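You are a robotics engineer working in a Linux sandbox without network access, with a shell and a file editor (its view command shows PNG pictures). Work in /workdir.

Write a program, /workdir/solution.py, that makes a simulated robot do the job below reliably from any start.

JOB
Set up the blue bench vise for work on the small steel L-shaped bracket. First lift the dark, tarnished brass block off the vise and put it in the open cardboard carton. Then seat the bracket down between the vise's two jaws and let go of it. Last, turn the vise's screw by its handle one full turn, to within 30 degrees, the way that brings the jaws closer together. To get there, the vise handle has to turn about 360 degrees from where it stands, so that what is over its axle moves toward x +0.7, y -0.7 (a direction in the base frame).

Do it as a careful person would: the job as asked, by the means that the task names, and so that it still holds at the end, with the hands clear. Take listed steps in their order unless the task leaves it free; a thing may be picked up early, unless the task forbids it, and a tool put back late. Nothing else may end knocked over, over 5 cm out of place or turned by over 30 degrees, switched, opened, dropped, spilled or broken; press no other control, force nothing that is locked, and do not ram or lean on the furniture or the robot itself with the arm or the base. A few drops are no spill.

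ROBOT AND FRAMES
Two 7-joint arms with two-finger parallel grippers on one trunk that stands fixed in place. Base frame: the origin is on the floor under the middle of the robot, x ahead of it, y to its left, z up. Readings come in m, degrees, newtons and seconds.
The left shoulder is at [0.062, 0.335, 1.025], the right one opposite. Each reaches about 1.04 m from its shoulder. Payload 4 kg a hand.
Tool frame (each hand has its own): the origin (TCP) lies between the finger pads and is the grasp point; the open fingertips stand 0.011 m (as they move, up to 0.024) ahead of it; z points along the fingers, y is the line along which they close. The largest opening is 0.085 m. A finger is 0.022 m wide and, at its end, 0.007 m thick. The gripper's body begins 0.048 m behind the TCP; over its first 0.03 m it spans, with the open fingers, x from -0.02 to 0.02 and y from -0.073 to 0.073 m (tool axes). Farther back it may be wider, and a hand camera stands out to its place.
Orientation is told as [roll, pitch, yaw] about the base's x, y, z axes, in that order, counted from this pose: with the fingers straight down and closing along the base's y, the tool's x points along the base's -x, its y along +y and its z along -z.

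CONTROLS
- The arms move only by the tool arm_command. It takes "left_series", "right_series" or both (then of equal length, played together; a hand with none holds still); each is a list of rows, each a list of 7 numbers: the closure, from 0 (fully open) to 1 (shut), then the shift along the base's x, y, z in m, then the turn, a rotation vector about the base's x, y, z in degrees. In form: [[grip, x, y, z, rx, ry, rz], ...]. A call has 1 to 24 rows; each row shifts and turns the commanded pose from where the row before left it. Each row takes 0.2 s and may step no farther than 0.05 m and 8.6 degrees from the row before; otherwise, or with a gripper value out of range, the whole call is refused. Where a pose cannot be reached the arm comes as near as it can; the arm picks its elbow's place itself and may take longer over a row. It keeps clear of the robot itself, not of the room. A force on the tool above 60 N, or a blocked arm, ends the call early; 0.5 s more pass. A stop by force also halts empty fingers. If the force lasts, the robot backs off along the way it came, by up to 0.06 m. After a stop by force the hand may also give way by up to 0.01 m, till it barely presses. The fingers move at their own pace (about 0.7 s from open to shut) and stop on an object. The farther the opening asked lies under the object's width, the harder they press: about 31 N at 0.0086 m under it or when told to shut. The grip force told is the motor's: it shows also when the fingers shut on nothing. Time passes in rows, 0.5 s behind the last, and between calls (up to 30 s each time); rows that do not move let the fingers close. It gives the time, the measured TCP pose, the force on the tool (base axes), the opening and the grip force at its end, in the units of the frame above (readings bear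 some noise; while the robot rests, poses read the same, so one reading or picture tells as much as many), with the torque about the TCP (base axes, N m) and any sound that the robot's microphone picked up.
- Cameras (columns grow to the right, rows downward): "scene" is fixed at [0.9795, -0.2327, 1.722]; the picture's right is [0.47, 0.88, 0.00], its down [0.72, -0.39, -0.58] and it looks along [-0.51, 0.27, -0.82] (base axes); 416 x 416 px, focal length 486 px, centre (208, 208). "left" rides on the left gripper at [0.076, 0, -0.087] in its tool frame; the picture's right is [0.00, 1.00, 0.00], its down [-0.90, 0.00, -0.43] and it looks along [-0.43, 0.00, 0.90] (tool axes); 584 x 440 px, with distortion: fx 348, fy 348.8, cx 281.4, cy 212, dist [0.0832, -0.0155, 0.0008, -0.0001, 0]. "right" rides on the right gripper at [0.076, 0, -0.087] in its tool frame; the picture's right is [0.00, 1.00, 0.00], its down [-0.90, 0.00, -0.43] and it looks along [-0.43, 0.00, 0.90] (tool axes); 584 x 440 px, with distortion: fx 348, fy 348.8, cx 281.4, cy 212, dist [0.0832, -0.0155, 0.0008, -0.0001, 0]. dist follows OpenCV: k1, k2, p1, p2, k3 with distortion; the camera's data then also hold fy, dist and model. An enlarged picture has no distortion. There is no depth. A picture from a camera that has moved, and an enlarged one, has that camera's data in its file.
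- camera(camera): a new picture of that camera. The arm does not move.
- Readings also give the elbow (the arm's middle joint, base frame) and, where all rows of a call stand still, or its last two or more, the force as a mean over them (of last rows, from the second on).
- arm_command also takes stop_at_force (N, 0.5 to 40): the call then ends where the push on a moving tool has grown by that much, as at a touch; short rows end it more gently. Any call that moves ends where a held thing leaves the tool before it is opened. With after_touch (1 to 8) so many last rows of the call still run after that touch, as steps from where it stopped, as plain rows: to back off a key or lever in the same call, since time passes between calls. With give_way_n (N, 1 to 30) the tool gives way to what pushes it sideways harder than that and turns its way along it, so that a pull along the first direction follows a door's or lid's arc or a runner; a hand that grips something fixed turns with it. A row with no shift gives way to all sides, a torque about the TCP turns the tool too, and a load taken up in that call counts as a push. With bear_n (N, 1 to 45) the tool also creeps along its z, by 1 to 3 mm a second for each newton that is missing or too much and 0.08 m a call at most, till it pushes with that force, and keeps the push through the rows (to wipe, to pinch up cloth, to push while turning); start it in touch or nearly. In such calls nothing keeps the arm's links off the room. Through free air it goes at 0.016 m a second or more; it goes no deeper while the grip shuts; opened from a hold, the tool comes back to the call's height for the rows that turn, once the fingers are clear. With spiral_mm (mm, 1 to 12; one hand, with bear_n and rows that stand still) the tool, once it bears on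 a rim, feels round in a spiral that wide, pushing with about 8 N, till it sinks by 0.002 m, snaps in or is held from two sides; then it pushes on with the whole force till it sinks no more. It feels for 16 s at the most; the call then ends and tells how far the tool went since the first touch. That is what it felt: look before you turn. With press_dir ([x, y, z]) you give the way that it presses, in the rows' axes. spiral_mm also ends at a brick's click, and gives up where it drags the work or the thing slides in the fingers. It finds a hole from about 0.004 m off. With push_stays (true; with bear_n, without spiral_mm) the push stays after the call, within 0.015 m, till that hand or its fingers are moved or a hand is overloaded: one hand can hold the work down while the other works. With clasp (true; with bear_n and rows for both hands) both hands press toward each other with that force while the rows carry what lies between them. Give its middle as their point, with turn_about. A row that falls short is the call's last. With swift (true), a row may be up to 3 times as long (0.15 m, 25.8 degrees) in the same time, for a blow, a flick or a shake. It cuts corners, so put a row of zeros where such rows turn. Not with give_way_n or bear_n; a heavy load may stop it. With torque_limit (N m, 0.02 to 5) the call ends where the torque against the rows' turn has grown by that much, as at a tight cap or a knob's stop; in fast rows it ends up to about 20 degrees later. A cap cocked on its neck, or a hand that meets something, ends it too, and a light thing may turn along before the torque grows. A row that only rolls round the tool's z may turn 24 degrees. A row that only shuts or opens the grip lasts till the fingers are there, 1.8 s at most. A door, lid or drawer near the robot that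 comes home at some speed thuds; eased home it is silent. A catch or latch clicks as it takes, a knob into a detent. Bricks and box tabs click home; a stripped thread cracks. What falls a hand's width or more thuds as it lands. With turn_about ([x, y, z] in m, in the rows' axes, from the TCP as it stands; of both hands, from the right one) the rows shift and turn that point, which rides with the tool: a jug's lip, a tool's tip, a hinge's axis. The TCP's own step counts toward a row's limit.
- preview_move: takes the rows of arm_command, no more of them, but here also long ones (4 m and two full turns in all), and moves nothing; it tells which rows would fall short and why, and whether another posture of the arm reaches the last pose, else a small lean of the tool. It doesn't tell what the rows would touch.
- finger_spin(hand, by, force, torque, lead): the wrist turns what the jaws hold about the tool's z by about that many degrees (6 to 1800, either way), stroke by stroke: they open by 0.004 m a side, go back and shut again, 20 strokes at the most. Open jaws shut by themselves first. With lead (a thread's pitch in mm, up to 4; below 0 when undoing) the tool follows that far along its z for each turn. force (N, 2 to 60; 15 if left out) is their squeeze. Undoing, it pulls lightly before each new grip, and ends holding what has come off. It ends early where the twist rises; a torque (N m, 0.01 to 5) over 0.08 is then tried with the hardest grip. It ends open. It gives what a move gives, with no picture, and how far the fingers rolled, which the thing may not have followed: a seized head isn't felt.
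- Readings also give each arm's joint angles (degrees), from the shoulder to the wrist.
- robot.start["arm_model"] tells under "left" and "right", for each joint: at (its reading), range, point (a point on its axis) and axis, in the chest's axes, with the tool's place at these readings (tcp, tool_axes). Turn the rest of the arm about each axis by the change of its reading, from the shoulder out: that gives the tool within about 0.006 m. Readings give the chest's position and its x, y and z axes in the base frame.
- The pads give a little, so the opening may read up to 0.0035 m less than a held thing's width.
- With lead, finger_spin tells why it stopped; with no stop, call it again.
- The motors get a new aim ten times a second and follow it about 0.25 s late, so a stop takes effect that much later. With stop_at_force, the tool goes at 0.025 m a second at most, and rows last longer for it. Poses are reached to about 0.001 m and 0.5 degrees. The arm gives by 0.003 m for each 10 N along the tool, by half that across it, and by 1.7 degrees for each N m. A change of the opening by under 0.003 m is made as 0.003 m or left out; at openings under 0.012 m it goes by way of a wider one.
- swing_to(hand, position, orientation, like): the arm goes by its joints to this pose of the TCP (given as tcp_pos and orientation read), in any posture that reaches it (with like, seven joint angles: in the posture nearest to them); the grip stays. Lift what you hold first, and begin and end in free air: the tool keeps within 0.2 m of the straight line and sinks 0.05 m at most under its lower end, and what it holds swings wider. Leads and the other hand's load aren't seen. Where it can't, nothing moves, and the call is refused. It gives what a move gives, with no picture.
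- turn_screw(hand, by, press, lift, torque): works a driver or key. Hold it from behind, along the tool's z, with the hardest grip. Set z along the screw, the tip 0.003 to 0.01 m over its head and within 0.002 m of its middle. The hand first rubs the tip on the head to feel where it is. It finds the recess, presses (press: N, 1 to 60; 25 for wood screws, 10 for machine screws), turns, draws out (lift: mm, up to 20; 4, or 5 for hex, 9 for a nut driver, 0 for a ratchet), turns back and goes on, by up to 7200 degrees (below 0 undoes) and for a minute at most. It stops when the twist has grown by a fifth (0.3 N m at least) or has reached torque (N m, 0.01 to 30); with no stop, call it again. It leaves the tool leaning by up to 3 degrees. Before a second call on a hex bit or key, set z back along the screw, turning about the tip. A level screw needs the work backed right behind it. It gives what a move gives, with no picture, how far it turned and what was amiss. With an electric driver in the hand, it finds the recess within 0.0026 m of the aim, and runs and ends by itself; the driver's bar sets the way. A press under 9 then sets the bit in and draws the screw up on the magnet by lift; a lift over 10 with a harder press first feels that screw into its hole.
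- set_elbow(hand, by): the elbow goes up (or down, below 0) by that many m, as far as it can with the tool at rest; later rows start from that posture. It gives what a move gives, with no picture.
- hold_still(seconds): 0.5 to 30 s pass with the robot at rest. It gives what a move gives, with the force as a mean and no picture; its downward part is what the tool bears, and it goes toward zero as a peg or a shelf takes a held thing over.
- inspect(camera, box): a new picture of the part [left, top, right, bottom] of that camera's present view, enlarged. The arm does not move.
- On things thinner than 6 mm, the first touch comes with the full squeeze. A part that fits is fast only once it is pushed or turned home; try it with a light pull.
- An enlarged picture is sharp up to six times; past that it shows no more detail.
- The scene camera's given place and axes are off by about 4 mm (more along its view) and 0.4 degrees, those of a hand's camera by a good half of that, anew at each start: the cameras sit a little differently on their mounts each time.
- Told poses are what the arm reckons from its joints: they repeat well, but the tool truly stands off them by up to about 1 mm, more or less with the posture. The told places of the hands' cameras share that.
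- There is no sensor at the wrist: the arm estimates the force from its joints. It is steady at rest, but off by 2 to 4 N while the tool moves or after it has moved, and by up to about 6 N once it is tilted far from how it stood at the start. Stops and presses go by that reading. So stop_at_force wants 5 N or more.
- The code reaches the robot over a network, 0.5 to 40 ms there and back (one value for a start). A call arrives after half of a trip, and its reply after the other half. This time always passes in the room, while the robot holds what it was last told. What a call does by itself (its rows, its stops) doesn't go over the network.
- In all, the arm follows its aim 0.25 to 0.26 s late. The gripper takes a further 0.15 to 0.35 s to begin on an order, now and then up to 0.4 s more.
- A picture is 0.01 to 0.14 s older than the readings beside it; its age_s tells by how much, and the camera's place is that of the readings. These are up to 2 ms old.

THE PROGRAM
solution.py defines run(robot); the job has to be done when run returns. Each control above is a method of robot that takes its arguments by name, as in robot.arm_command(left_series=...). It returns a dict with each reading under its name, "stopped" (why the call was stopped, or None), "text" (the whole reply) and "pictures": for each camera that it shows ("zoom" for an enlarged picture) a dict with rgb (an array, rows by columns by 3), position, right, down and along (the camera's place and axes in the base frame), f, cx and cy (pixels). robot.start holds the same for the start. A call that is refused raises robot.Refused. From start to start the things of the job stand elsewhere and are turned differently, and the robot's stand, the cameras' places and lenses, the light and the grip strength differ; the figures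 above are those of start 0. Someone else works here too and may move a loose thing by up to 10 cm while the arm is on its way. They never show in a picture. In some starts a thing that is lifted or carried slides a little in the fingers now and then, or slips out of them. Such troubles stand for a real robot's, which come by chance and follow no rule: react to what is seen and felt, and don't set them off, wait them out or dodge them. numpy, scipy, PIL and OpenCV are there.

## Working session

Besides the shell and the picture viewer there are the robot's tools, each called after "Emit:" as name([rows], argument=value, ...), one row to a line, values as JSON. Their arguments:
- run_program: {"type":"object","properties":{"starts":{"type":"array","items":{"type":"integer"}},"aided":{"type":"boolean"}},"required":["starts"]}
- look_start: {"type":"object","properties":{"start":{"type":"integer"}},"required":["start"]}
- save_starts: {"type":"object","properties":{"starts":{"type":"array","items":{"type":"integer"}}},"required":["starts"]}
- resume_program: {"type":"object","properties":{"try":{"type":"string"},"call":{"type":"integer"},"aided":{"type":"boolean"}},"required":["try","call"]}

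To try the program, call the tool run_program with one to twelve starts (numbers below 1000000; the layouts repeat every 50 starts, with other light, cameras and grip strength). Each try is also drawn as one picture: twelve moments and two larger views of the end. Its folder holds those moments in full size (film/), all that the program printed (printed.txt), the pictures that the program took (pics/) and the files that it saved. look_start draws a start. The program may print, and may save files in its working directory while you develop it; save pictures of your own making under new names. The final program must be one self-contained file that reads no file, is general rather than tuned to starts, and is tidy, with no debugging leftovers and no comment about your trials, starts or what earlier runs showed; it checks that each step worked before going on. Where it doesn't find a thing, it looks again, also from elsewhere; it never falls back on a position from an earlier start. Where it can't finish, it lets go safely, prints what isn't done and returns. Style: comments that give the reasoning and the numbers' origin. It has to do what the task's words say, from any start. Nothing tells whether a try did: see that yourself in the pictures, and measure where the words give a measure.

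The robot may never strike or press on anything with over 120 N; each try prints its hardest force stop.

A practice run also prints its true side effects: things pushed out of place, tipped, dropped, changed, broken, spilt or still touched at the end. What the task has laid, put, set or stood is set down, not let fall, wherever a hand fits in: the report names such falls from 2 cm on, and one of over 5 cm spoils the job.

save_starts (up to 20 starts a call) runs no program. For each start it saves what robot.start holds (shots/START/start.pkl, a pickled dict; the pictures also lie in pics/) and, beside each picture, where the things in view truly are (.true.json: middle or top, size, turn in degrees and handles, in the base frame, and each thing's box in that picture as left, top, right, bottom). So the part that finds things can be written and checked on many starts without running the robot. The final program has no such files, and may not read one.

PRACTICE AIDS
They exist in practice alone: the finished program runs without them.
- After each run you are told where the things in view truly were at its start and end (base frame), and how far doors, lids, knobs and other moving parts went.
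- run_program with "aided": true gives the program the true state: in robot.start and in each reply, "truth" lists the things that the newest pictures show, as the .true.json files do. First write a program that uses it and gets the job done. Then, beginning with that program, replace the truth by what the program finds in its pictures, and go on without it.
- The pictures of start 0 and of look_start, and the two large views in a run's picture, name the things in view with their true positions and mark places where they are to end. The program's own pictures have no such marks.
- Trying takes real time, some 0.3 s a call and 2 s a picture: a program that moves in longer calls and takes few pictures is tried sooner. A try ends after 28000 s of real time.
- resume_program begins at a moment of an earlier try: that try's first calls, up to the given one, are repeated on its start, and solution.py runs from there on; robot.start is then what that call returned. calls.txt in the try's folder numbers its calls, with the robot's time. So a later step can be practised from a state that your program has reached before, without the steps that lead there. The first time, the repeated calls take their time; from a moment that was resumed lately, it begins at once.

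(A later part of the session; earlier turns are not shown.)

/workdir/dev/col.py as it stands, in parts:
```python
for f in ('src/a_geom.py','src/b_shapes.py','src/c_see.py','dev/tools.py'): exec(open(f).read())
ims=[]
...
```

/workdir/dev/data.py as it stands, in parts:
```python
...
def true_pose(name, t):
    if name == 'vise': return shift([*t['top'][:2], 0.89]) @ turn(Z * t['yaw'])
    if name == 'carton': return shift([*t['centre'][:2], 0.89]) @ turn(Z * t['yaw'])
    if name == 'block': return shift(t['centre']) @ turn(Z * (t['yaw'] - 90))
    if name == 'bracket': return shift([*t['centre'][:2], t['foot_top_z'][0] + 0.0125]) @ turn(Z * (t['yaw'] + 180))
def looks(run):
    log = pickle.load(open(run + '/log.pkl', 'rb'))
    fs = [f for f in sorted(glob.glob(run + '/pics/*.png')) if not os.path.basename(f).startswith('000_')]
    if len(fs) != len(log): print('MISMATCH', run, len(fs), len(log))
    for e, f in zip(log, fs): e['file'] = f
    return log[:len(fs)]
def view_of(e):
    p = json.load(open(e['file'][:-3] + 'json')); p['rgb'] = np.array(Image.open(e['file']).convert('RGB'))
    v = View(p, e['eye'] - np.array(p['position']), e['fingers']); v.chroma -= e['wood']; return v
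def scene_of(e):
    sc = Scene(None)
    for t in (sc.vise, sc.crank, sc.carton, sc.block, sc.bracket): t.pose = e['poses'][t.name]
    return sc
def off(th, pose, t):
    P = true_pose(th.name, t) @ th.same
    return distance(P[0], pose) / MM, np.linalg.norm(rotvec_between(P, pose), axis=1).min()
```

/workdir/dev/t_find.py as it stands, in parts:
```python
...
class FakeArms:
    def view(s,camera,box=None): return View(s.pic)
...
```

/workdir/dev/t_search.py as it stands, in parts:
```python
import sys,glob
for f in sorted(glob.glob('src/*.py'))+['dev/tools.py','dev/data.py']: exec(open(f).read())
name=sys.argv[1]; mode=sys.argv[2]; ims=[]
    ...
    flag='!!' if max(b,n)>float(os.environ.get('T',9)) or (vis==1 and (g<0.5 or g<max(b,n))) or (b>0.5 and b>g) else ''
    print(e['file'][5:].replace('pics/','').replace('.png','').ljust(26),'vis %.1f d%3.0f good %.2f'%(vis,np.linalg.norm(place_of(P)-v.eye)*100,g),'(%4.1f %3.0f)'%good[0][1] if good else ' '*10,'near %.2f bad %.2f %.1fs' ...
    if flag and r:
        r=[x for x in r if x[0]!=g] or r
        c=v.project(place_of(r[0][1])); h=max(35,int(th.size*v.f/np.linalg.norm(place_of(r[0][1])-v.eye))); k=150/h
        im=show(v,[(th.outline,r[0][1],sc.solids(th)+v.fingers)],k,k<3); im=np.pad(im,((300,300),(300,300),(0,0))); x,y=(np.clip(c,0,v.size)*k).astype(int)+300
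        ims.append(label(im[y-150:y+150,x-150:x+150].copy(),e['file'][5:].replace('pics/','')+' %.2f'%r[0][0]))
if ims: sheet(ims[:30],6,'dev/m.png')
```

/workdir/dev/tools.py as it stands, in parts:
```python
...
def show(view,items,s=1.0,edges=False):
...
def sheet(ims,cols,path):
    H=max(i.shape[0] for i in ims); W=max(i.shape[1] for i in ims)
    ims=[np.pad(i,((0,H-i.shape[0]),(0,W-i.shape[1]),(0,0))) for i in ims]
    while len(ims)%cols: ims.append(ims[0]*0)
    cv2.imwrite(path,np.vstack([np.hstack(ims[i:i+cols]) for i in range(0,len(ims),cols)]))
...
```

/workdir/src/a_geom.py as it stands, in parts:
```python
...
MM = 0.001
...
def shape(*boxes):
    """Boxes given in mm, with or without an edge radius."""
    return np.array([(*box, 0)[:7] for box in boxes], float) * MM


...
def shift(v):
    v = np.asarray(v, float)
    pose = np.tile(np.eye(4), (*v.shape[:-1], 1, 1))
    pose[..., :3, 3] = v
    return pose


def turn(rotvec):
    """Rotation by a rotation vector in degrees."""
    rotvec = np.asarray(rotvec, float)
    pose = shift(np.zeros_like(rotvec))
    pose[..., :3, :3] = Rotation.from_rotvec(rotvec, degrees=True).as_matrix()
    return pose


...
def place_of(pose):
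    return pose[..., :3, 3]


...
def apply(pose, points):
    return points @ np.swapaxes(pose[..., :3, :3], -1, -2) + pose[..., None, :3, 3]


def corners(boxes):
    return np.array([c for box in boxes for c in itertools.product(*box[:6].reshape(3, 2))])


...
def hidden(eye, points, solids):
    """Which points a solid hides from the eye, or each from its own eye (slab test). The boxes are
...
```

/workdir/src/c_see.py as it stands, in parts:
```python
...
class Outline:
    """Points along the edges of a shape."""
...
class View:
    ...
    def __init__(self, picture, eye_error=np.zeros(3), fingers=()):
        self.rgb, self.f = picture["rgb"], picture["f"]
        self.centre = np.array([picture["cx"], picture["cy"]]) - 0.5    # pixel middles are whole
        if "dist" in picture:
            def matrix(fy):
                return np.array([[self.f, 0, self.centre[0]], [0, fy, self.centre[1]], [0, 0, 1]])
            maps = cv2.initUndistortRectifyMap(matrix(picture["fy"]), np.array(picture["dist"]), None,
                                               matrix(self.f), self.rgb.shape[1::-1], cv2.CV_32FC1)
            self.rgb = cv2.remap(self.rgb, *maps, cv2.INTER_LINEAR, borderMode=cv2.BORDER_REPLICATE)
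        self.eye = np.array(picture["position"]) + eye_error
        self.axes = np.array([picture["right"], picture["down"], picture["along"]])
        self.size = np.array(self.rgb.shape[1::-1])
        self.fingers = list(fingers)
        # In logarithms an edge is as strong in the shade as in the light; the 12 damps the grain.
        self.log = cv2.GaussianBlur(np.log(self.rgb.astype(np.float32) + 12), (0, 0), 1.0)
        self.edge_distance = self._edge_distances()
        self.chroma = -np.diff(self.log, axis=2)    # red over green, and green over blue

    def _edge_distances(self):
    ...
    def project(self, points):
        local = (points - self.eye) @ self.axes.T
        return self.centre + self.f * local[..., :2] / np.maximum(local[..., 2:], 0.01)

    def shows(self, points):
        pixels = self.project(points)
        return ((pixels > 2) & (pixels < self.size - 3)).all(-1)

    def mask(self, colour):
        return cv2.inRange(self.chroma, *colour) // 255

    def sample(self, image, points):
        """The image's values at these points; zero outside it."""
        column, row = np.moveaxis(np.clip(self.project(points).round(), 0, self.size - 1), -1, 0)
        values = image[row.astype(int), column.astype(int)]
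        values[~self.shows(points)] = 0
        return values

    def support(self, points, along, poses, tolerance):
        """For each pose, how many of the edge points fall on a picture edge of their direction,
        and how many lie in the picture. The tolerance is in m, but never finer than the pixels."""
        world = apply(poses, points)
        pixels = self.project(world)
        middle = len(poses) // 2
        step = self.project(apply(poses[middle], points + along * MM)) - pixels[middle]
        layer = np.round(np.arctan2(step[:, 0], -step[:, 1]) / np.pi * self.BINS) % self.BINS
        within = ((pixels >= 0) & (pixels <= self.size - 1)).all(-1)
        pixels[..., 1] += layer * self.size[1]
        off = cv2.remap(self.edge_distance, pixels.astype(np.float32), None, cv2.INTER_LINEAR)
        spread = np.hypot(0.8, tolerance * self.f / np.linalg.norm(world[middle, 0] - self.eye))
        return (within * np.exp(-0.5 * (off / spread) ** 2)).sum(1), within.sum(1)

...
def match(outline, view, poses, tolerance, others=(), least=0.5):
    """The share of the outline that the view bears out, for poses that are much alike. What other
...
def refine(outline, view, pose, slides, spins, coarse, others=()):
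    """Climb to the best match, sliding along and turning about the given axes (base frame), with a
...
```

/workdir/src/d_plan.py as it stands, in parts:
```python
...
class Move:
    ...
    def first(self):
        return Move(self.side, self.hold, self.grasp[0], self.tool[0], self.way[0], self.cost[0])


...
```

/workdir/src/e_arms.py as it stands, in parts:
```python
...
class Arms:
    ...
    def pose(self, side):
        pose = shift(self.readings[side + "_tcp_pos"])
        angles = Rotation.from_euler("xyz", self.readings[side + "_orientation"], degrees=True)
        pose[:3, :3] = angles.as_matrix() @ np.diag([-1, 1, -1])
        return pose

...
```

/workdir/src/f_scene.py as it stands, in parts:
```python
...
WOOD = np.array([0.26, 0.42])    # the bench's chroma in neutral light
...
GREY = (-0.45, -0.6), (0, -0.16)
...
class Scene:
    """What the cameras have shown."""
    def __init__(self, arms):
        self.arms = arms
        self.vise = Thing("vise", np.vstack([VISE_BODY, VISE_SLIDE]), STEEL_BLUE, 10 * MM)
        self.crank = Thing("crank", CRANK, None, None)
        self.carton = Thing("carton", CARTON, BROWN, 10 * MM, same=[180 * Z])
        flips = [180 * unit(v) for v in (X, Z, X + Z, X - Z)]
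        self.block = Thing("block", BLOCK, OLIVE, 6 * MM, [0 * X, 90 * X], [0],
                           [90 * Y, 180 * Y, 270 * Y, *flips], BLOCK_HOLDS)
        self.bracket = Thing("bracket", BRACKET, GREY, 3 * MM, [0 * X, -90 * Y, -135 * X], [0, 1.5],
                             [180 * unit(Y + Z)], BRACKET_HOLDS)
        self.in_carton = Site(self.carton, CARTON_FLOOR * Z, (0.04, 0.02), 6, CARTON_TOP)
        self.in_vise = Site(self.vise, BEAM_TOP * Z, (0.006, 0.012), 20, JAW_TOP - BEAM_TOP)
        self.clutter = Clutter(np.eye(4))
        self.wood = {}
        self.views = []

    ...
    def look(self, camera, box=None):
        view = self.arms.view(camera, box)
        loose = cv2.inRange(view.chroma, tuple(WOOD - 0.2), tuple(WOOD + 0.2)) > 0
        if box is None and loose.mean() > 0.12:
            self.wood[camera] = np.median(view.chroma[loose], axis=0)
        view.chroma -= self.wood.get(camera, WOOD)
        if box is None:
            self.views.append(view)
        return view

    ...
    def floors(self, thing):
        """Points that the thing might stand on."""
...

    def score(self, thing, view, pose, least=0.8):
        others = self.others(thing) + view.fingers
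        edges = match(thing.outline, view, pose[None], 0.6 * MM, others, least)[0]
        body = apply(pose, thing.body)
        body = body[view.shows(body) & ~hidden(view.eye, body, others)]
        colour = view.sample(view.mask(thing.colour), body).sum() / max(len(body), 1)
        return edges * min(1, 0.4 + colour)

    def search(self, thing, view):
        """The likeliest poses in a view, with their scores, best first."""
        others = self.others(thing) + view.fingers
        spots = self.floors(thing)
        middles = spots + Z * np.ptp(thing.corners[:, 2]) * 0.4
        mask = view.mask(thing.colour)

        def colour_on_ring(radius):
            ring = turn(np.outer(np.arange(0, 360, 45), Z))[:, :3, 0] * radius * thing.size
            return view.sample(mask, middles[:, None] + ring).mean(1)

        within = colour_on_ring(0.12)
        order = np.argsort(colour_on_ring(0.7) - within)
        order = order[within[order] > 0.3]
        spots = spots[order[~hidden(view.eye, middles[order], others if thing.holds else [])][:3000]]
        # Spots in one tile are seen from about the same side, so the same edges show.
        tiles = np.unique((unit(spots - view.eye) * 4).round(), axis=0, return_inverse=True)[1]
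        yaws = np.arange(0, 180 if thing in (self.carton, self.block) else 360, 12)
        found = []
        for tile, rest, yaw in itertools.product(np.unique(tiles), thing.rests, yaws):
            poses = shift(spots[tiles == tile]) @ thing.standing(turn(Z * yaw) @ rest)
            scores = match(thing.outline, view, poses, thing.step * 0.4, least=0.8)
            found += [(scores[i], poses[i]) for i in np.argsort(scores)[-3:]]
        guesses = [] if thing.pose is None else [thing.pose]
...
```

View /workdir/dev/m.png

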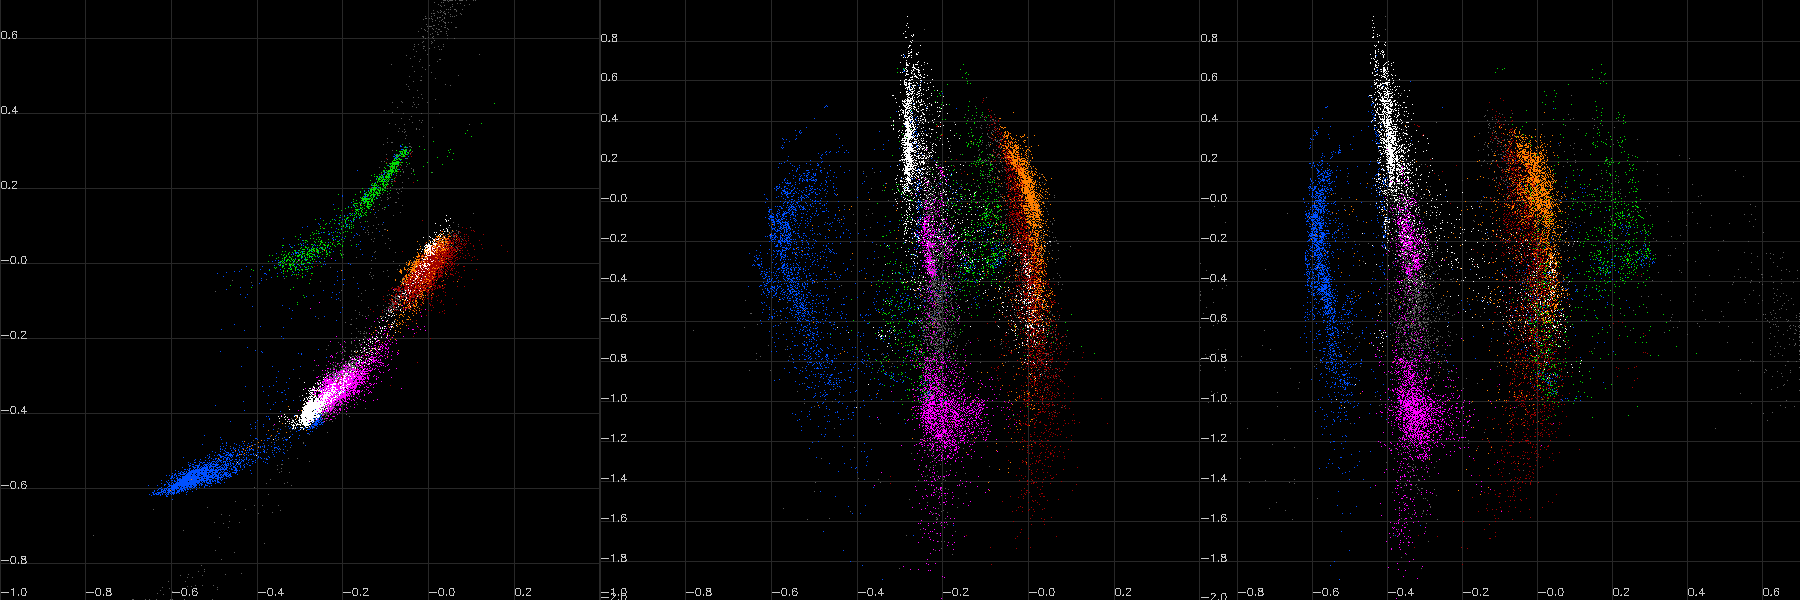

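```bash
cd /workdir && python - <<'EOF'
p='src/c_see.py'; s=open(p).read()
s=s.replace("""        self.chroma = -np.diff(self.log, axis=2)    # red over green, and green over blue
""","""        # Warmth (red over blue), greenness and brightness.
        self.tint = self.log @ np.float32([[1, -1, 1 / 3], [0, 2, 1 / 3], [-1, -1, 1 / 3]])
""")
s=s.replace("cv2.inRange(self.chroma, *colour)","cv2.inRange(self.tint, *zip(*colour))")
open(p,'w').write(s)
p='src/f_scene.py'; s=open(p).read()
i=s.index("WOOD = "); j=s.index("SURE = ")
s=s[:i]+'''WOOD = np.array([0.68, 0.16, 4.85])    # the bench's tint in neutral light
# Ranges of tint relative to the bench's, so that the light and the camera's cast cancel out.
BROWN = (-0.22, 0.3), (-0.15, 0.14), (-9, 9)
STEEL_BLUE = (-1.5, -0.8), (-0.2, 0.2), (-9, 9)
OLIVE = (-0.5, 0.4), (0.18, 0.55), (-9, 9)
SILVER = (-0.85, -0.4), (-0.25, 0.02), (-0.4, 9)
'''+s[j:]
s=s.replace("BRACKET, GREY,","BRACKET, SILVER,")
old=s[s.index("        loose = cv2.inRange"):s.index("        if box is None:\n            self.views")]
s=s.replace(old,'''        woody = (np.abs(view.tint - WOOD) < [0.33, 0.2, 1]).all(2)
        if box is None and woody.mean() > 0.12:
            self.wood[camera] = np.median(view.tint[woody], axis=0)
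        view.tint -= self.wood.get(camera, WOOD)
''')
old=s[s.index("    def score("):s.index("        # Spots in one tile")]
s=s.replace(old,'''    def score(self, thing, view, pose, least=0.8):
        """Edges where the outline is, and the thing's colour within it but not round about."""
        others = self.others(thing) + view.fingers
        edges = match(thing.outline, view, pose[None], 0.6 * MM, others, least)[0]
        body = apply(pose, thing.body)
        body = body[view.shows(body) & ~hidden(view.eye, body, others)]
        mask = view.mask(thing.colour)
        within = view.sample(mask, body).sum() / max(len(body), 1)
        around = 0 if thing is self.carton else view.ring(mask, place_of(pose), 0.65 * thing.size)
        return edges * min(1, 0.2 + 1.3 * within) * min(1, 1.25 - around)

    def search(self, thing, view):
        """The likeliest poses in a view, with their scores, best first."""
        others = self.others(thing) + view.fingers
        spots = self.floors(thing)
        middles = spots + Z * np.ptp(thing.corners[:, 2]) * 0.4
        mask = view.mask(thing.colour)
        within = view.ring(mask, middles, 0.15 * thing.size)
        order = np.argsort(view.ring(mask, middles, 0.65 * thing.size) - within)
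        order = order[within[order] > 0.15]
        spots = spots[order[~hidden(view.eye, middles[order], others if thing.holds else [])][:3000]]
''')
open(p,'w').write(s)
p='src/c_see.py'; s=open(p).read()
s=s.replace('''    def support(self''','''    def ring(self, image, middles, radius):
        """The image's mean on a ring round each middle, square to the view."""
        ring = turn(np.outer(np.arange(0, 360, 30), Z))[:, :3, 0] @ self.axes * radius
        return self.sample(image, middles[..., None, :] + ring).mean(-1)

    def support(self''')
open(p,'w').write(s)
p='dev/data.py'; s=open(p).read()
s=s.replace("    return log[:len(fs)]","""    sc = Scene(None)
    class A: pass
    sc.arms = A()
    cache = run + '/wood.pkl'
    if os.path.exists(cache): W = pickle.load(open(cache, 'rb'))
    else:
        W = []
        for e in log[:len(fs)]:
            if len(e['wood']) == 3: W.append(e['wood']); continue
            e['wood'] = 0
            if not e['box']: sc.arms.view = lambda c, b: view_of(e); sc.look(e['camera'])
            W.append(sc.wood.get(e['camera'], WOOD))
        pickle.dump(W, open(cache, 'wb'))
    for e, w in zip(log, W): e['wood'] = w
    return log[:len(fs)]""").replace("v.chroma -=","v.tint -=")
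open(p,'w').write(s)
p='dev/t_search.py'; s=open(p).read()
s=s.replace("    print(e['file']","    ST.append((e['camera']=='scene',bool(e['box']),vis==1,g,n,b))\n    if flag or os.environ.get('ALL'): print(e['file']").replace("ims=[]","ims=[]; ST=[]")
s=s.replace("        r=[x for x in r if x[0]!=g] or r\n","        if max(b,n)>0.4: r=[x for x,o in zip(r,offs) if x[0]==max(b,n)]\n")
s+='''ST=np.array(ST,float)
for a in (1,0):
  for z in (0,1):
    m=(ST[:,0]==a)&(ST[:,1]==z); k=m&(ST[:,2]==1)
    if k.any(): print('scene' if a else 'hand','zoom' if z else 'full','n',m.sum(),'good q0/10/50',np.quantile(ST[k,3],[0,.1,.5]).round(2),'near q90/100',np.quantile(ST[m,4],[.9,1]).round(2),'bad q90/100',np.quantile(ST[m,5],[.9,1]).round(2))
'''
s=s.replace("'dev/m.png'","f'dev/m_{name}.png'")
open(p,'w').write(s)
EOF
export OMP_NUM_THREADS=1; python -c "
import glob
for f in sorted(glob.glob('src/*.py'))+['dev/tools.py','dev/data.py']: exec(open(f).read())
for r in sorted(glob.glob('runs/00[78]*')):
    L=looks(r); print(r,{e['camera']:np.round(e['wood'],2).tolist() for e in L})
"; N=120 python dev/t_search.py bracket asked runs/007_start0 runs/008_* > /tmp/o1 & (python dev/t_search.py carton asked runs/007_start0 runs/008_*; python dev/t_search.py block asked runs/007_start0 runs/008_*;  python dev/t_search.py vise asked runs/007_start0 runs/008_*); wait; cat /tmp/o1
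```

```text
runs/007_start0 {'scene': [0.7799999713897705, 0.11999999731779099, 4.730000019073486], 'right': [0.6299999952316284, 0.1599999964237213, 4.679999828338623]}
runs/008_start1 {'scene': [0.699999988079071, 0.1599999964237213, 4.760000228881836], 'left': [0.550000011920929, 0.20000000298023224, 4.480000019073486]}
runs/008_start14 {'scene': [0.7099999785423279, 0.15000000596046448, 4.619999885559082], 'right': [0.699999988079071, 0.15000000596046448, 4.570000171661377]}
runs/008_start16 {'scene': [0.6600000262260437, 0.17000000178813934, 4.860000133514404], 'right': [0.6000000238418579, 0.11999999731779099, 4.739999771118164], 'left': [0.75, 0.15000000596046448, 4.789999961853027]}
runs/008_start22 {'scene': [0.6700000166893005, 0.1899999976158142, 4.690000057220459], 'right': [0.6700000166893005, 0.17000000178813934, 4.630000114440918], 'left': [0.6800000071525574, 0.17000000178813934, 4.730000019073486]}
runs/008_start30 {'scene': [0.6899999976158142, 0.1599999964237213, 4.559999942779541], 'left': [0.6800000071525574, 0.17000000178813934, 4.610000133514404]}
runs/008_start4 {'scene': [0.6399999856948853, 0.15000000596046448, 4.670000076293945], 'right': [0.6800000071525574, 0.17000000178813934, 4.75], 'left': [0.6899999976158142, 0.20999999344348907, 4.710000038146973]}
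007_start0/019_right       vis 1.0 d 31 good 0.50 ( 3.5   2) near 0.12 bad 0.26 1.3s !!
008_start1/014_scene       vis 1.0 d101 good 0.24 ( 8.3   5) near 0.30 bad 0.44 1.2s !!
008_start1/017_zoom        vis 1.0 d101 good 0.27 ( 9.5   6) near 0.22 bad 0.23 0.6s !!
008_start14/014_scene      vis 1.0 d102 good 0.48 ( 9.4   1) near 0.32 bad 0.38 1.0s !!
008_start14/019_right      vis 1.0 d 30 good 0.48 ( 1.8   1) near 0.00 bad 0.34 1.0s !!
008_start14/040_right      vis 1.0 d 24 good 0.48 ( 3.4   1) near 0.00 bad 0.40 1.1s !!
008_start16/045_right      vis 1.0 d 26 good 0.42 ( 4.0   1) near 0.16 bad 0.23 1.1s !!
008_start22/016_scene      vis 1.0 d 91 good 0.48 ( 2.8   1) near 0.00 bad 0.37 0.8s !!
008_start22/021_right      vis 1.0 d 30 good 0.47 ( 1.7   1) near 0.17 bad 0.25 1.0s !!
008_start22/042_right      vis 1.0 d 25 good 0.38 ( 2.5   0) near 0.25 bad 0.28 1.1s !!
008_start22/051_right      vis 1.0 d 25 good 0.35 ( 4.6   1) near 0.15 bad 0.25 1.1s !!
008_start30/019_left       vis 1.0 d 30 good 0.50 ( 1.4   1) near 0.19 bad 0.27 0.9s !!
008_start30/042_left       vis 1.0 d 21 good 0.43 ( 2.6   0) near 0.17 bad 0.31 0.9s !!
008_start4/051_right       vis 1.0 d 24 good 0.43 ( 2.7   0) near 0.10 bad 0.35 0.9s !!
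008_start4/060_right       vis 1.0 d 24 good 0.44 ( 1.8   0) near 0.00 bad 0.39 0.9s !!
008_start4/070_right       vis 1.0 d 24 good 0.40 ( 1.3   0) near 0.00 bad 0.31 0.9s !!
scene full n 7 good q0/10/50 [0.24 0.38 0.56] near q90/100 [0.37 0.38] bad q90/100 [0.46 0.5 ]
scene zoom n 8 good q0/10/50 [0.27 0.42 0.58] near q90/100 [0.33 0.35] bad q90/100 [0.34 0.34]
hand full n 17 good q0/10/50 [0.35 0.39 0.48] near q90/100 [0.21 0.25] bad q90/100 [0.38 0.4 ]
008_start1/022_scene       vis 1.0 d 84 good 0.47 (14.1   0) near 0.29 bad 0.41 0.3s !!
008_start30/051_left       vis 1.0 d 20 good 0.42 ( 1.6   0) near 0.00 bad 0.24 0.3s !!
scene full n 7 good q0/10/50 [0.47 0.52 0.64] near q90/100 [0.37 0.38] bad q90/100 [0.31 0.41]
scene zoom n 9 good q0/10/50 [0.59 0.67 0.84] near q90/100 [0.42 0.42] bad q90/100 [0.3  0.38]
hand full n 21 good q0/10/50 [0.42 0.68 0.82] near q90/100 [0.33 0.65] bad q90/100 [0.62 0.68]
hand zoom n 11 good q0/10/50 [0.88 0.9  0.92] near q90/100 [0.65 0.77] bad q90/100 [0.69 0.7 ]
008_start30/001_scene      vis 1.0 d134 good 0.48 (13.9   1) near 0.30 bad 0.35 0.6s !!
scene full n 7 good q0/10/50 [0.48 0.51 0.57] near q90/100 [0.41 0.43] bad q90/100 [0.38 0.43]
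scene zoom n 6 good q0/10/50 [0.61 0.62 0.65] near q90/100 [0.4  0.42] bad q90/100 [0.32 0.33]
hand full n 7 good q0/10/50 [0.58 0.59 0.61] near q90/100 [0.31 0.35] bad q90/100 [0.29 0.31]
007_start0/020_scene       vis 1.0 d 96 good 0.41 (10.3   7) near 0.00 bad 0.68 3.0s !!
007_start0/021_zoom        vis 0.0 d 96 good 0.00            near 0.00 bad 0.51 1.6s !!
007_start0/054_right       vis 1.0 d 27 good 0.56 ( 2.3   0) near 0.63 bad 0.03 1.1s !!
008_start1/053_scene       vis 1.0 d 97 good 0.00            near 0.43 bad 0.55 3.0s !!
008_start1/067_left        vis 1.0 d 19 good 0.52 ( 2.0   0) near 0.56 bad 0.26 0.9s !!
008_start14/051_scene      vis 1.0 d 86 good 0.00            near 0.00 bad 0.58 2.8s !!
008_start14/053_zoom       vis 0.0 d 86 good 0.00            near 0.00 bad 0.53 1.0s !!
008_start14/055_zoom       vis 1.0 d 86 good 0.43 ( 9.2   0) near 0.34 bad 0.18 0.5s !!
008_start16/056_scene      vis 1.0 d 86 good 0.29 ( 5.8   6) near 0.00 bad 0.58 3.3s !!
008_start16/057_zoom       vis 0.0 d 86 good 0.00            near 0.00 bad 0.68 1.0s !!
008_start22/062_scene      vis 1.0 d109 good 0.47 ( 5.8   1) near 0.00 bad 0.50 2.9s !!
008_start22/063_zoom       vis 0.0 d109 good 0.00            near 0.00 bad 0.54 1.5s !!
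008_start30/052_scene      vis 0.0 d140 good 0.00            near 0.00 bad 0.73 2.7s !!
008_start30/053_zoom       vis 0.0 d140 good 0.00            near 0.00 bad 0.63 0.8s !!
008_start30/062_left       vis 1.0 d 36 good 0.44 ( 1.5   1) near 0.00 bad 0.51 2.2s !!
008_start30/065_zoom       vis 0.0 d 37 good 0.00            near 0.00 bad 0.54 0.6s !!
008_start30/105_left       vis 1.0 d 20 good 0.00            near 0.35 bad 0.54 1.5s !!
008_start4/081_scene       vis 1.0 d 84 good 0.46 ( 8.8   2) near 0.49 bad 0.71 3.0s !!
008_start4/082_zoom        vis 0.0 d 84 good 0.00            near 0.00 bad 0.50 1.2s !!
scene full n 7 good q0/10/50 [0.   0.   0.35] near q90/100 [0.46 0.49] bad q90/100 [0.72 0.73]
scene zoom n 13 good q0/10/50 [0.43 0.52 0.78] near q90/100 [0.47 0.58] bad q90/100 [0.62 0.68]
hand full n 40 good q0/10/50 [0.   0.57 0.72] near q90/100 [0.64 0.72] bad q90/100 [0.54 0.56]
hand zoom n 41 good q0/10/50 [0.68 0.86 0.94] near q90/100 [0.72 0.77] bad q90/100 [0.54 0.76]
```

```bash
cd /workdir && python -c "
import cv2,numpy as np
cv2.imwrite('dev/m.png',np.vstack([cv2.imread('dev/m_bracket.png'),cv2.imread('dev/m_carton.png')[:600]]))"
```

```text
(no output)
```

View /workdir/dev/m.png

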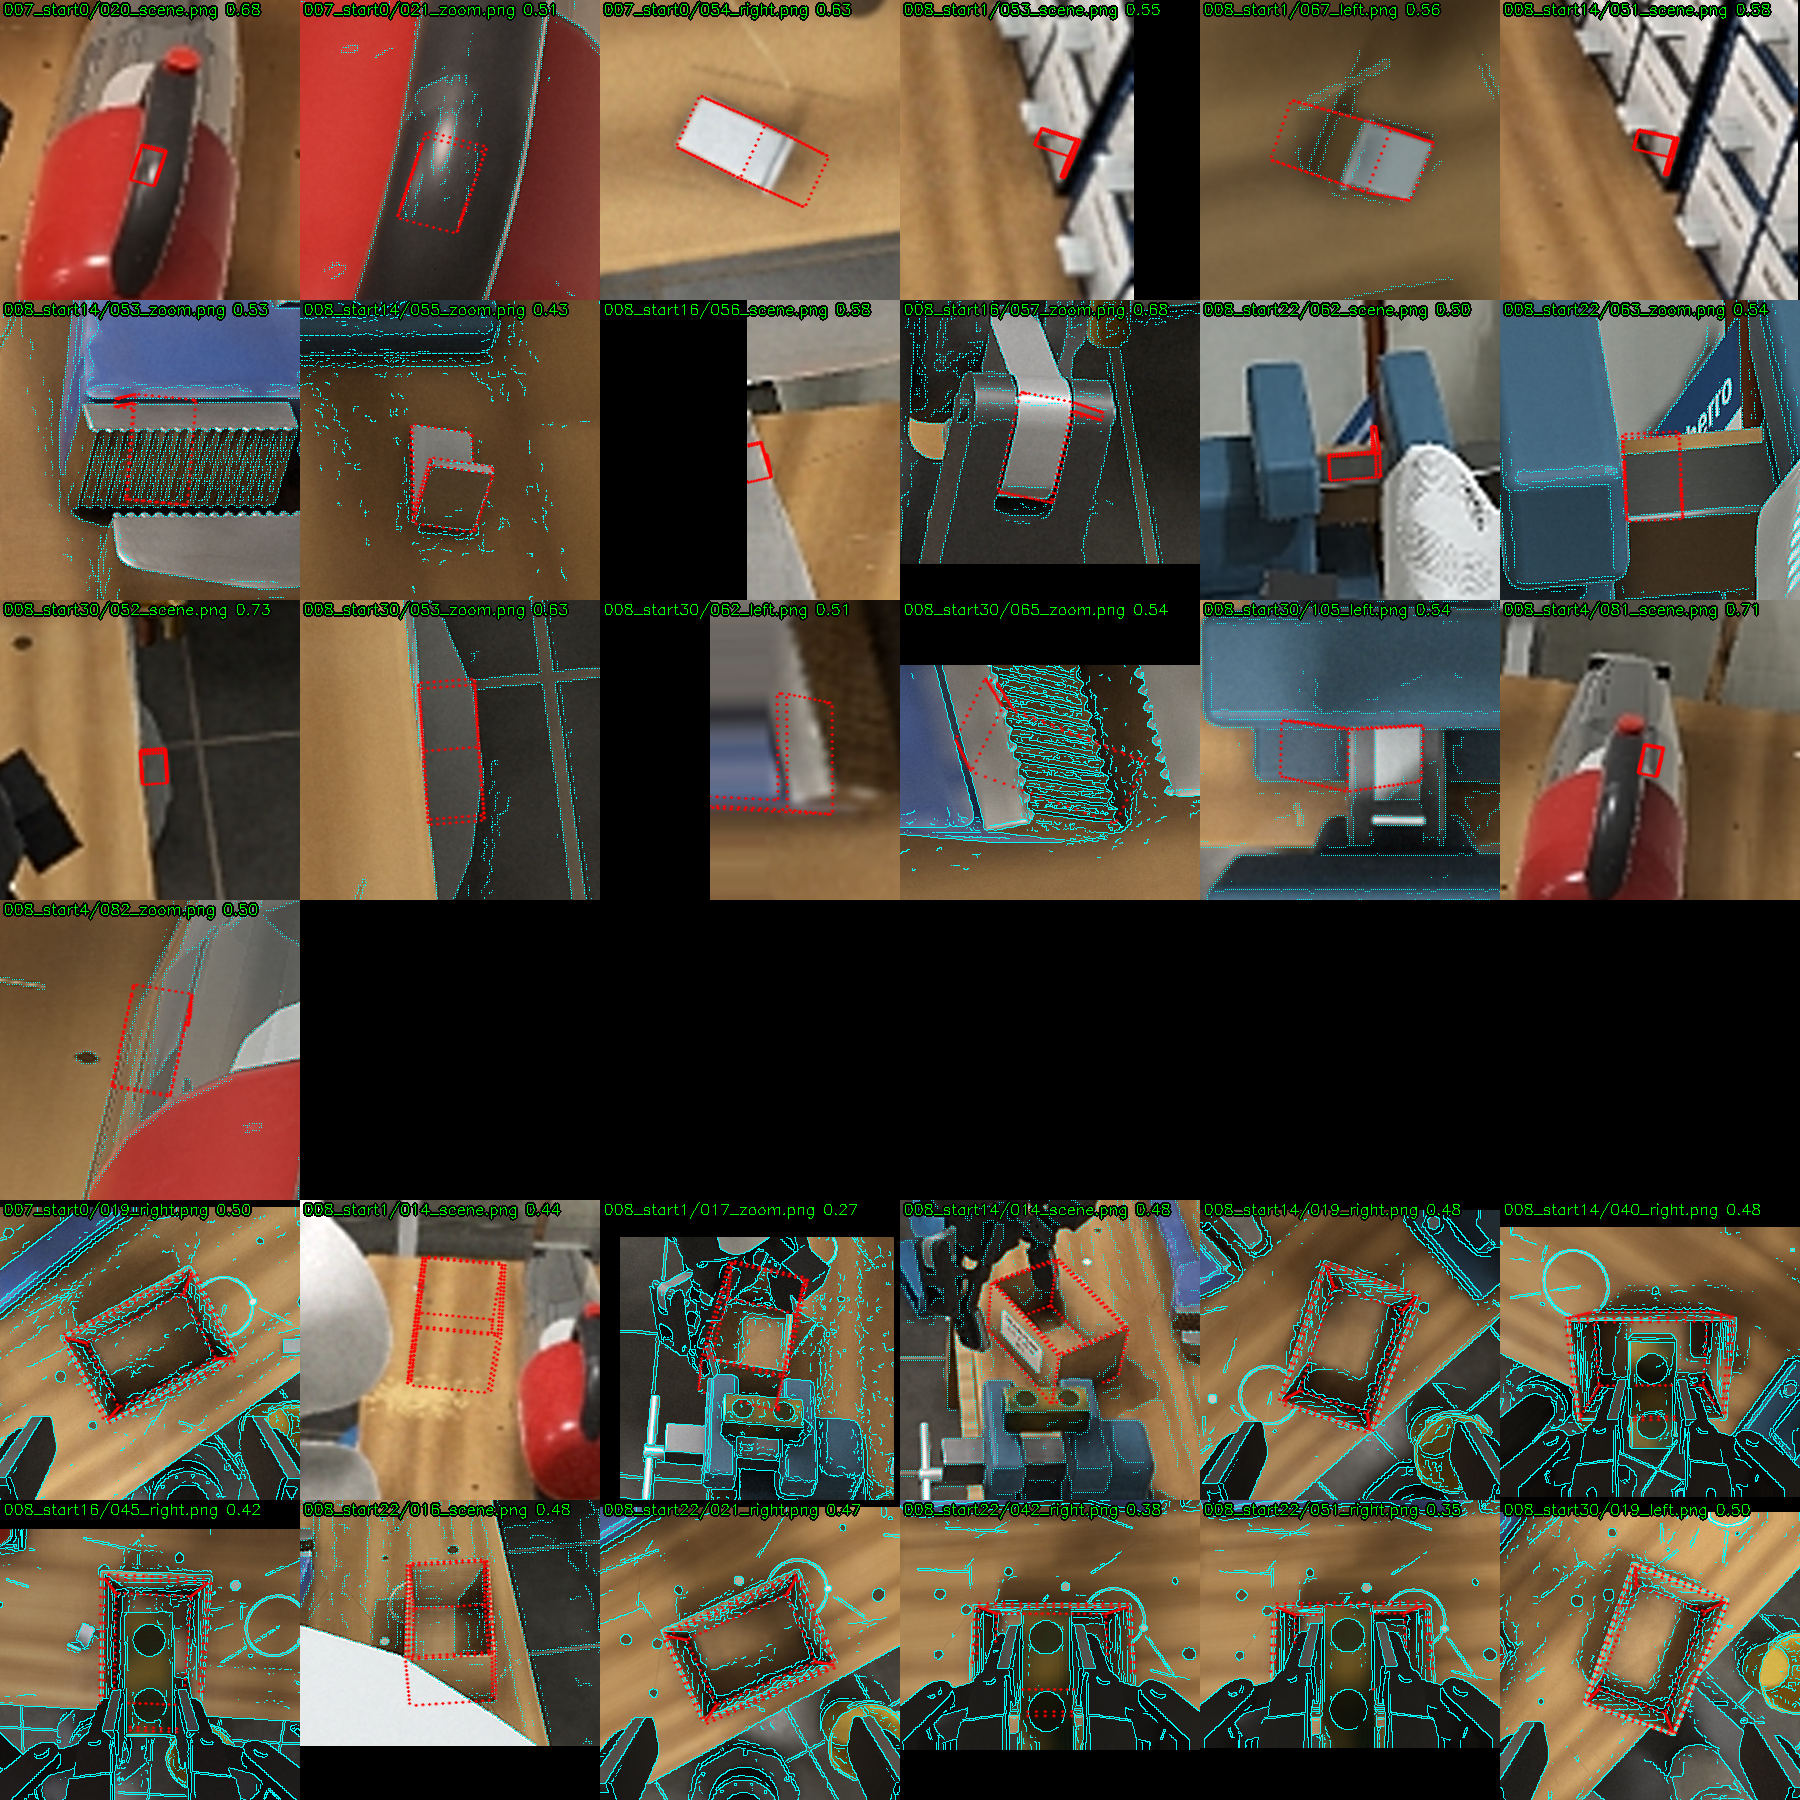

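```bash
cd /workdir && cat > dev/fitcarton.py <<'EOF'
import sys,glob
for f in sorted(glob.glob('src/*.py'))+['dev/tools.py','dev/data.py']: exec(open(f).read())
E=[]
for run in sorted(glob.glob('runs/00[78]*')):
  for e in looks(run):
    if 'carton' in e['asked'] and (e['camera']!='scene') and not e['held'] or ('carton' in e['asked'] and e['box']):
        v=view_of(e); sc=scene_of(e); E.append((v,true_pose('carton',e['truth']['carton'])@shift([0,0,0]),sc.others(sc.carton)+v.fingers,e))
def mk(a,b,t,h,f): return shape((-a,a,-b,-b+t,0,h),(-a,a,b-t,b,0,h),(-a,-a+t,-b+t,b-t,0,h),(a-t,a,-b+t,b-t,0,h),(-a+t,a-t,-b+t,b-t,0,f))
def ev(p,P=None):
    o=Outline(mk(*p),6*MM); S=[]
    for v,P,ot,e in E:
        c=e['camera']=='scene'
        if c: P=refine(o,v,P,[X,Y],[Z],8*MM,ot)
        Q=refine(o,v,P,[X,Y,Z],[Z],2*MM,ot); S.append((match(o,v,Q[None],.4*MM,ot)[0],c,(Q-P)[2,3]/MM))
    S=np.array(S); return S[S[:,1]==0,0].mean(),S[S[:,1]==1,0].mean(),S[S[:,1]==0,2].round(1)
p=np.array([62.5,42.5,3,70,3]); best=ev(p); print(p,best,flush=True)
for d in (1,1,.5):
  for i in range(5):
    for sg in (1,-1):
      while 1:
        q=p.copy(); q[i]+=sg*d*(2 if i==3 else 1)
        if q[2]<.5: break
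        r=ev(q)
        if r[0]+r[1]>best[0]+best[1]: p,best=q,r; print(p,best,flush=True)
        else: break
o=Outline(mk(*p),6*MM); ims=[]
for v,P,ot,e in E[:8]:
    Q=refine(o,v,refine(o,v,P,[X,Y],[Z],8*MM,ot),[X,Y,Z],[Z],2*MM,ot); c=v.project(place_of(Q)+Z*.04); k=400/(.165*v.f/np.linalg.norm(place_of(Q)+Z*.07-v.eye)); im=np.pad(show(v,[(o,Q,ot)],k),((300,300),(300,300),(0,0))); x,y=(c*k).astype(int)+300; ims.append(im[y-220:y+220,x-220:x+220])
sheet(ims,4,'dev/m.png')
EOF
export OMP_NUM_THREADS=1; python dev/fitcarton.py; python -c "
import json; print([x for x in json.load(open('shots/0/pics/000_scene.true.json'))['things'] if 'carton' in x['name']])"
```

```text
[62.5 42.5  3.  70.   3. ] (np.float64(0.5008860936818652), np.float64(0.39680293302487774), array([-6.3,  2.4, -2. ,  1. ,  1.1,  1.4,  1.3]))
[62.5 43.5  3.  70.   3. ] (np.float64(0.5180497577024783), np.float64(0.3911149202533092), array([-5.1,  3.4, -4.7, -4.9,  2.1,  0.1, -0.9]))
[62.5 43.5  2.  70.   3. ] (np.float64(0.5052967952972252), np.float64(0.42927321491681436), array([-0.4,  1.1, -6.7, -4.2, -4.7, -0.1, -5.2]))
[62.5 43.5  1.  70.   3. ] (np.float64(0.5170759709257086), np.float64(0.44820623708707935), array([-2.5, -1.3, -9. , -1.8, -2.1, -2.3, -3.1]))
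[62.5 43.5  1.  72.   3. ] (np.float64(0.5543727673567667), np.float64(0.4442361017612914), array([ -4.5,  -3.4, -11.1,  -1.8,  -4.1,  -4.2,  -4.5]))
[62.5 43.5  1.  72.   2. ] (np.float64(0.5641091358498129), np.float64(0.45344208535143893), array([ -4.5,  -3.5, -11.1,  -1.8,  -4.1,  -4.6,  -4.5]))
[63.5 43.5  1.  72.   2. ] (np.float64(0.5575019471471433), np.float64(0.4709113492504083), array([ -9. ,  -8.2, -14.7,  -3.6, -11.8,  -4. ,  -9.1]))
[63.5 43.5  1.  72.   1. ] (np.float64(0.5588604666641533), np.float64(0.4725120001398423), array([ -8.1,  -8.2, -14.7,  -3.6, -11.8,  -4. ,  -9.1]))
[63.5 43.5  0.5 72.   1. ] (np.float64(0.6264098433126145), np.float64(0.4967342349033998), array([ -7.7,  -3.2, -11.5,  -4.7,  -9.2,  -5.1, -10. ]))
[63.5 43.5  0.5 73.   1. ] (np.float64(0.6349649221684956), np.float64(0.4909641437579896), array([ -9.1,  -4.2, -12.7,  -5.6,  -5. ,  -5.8,  -5. ]))
[63.5 43.5  0.5 73.   1.5] (np.float64(0.6349967713167513), np.float64(0.49218835845831377), array([ -9.1,  -4.2, -12.7,  -5.6,  -5. ,  -5.8,  -5. ]))
[{'name': 'empty pump carton', 'centre': [0.554, 0.214, 0.925], 'size': [0.125, 0.085, 0.07], 'yaw': 127.0, 'tilt': 0, 'foot_top_z': [0.89, 0.96], 'box': [268, 156, 332, 234]}]
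```

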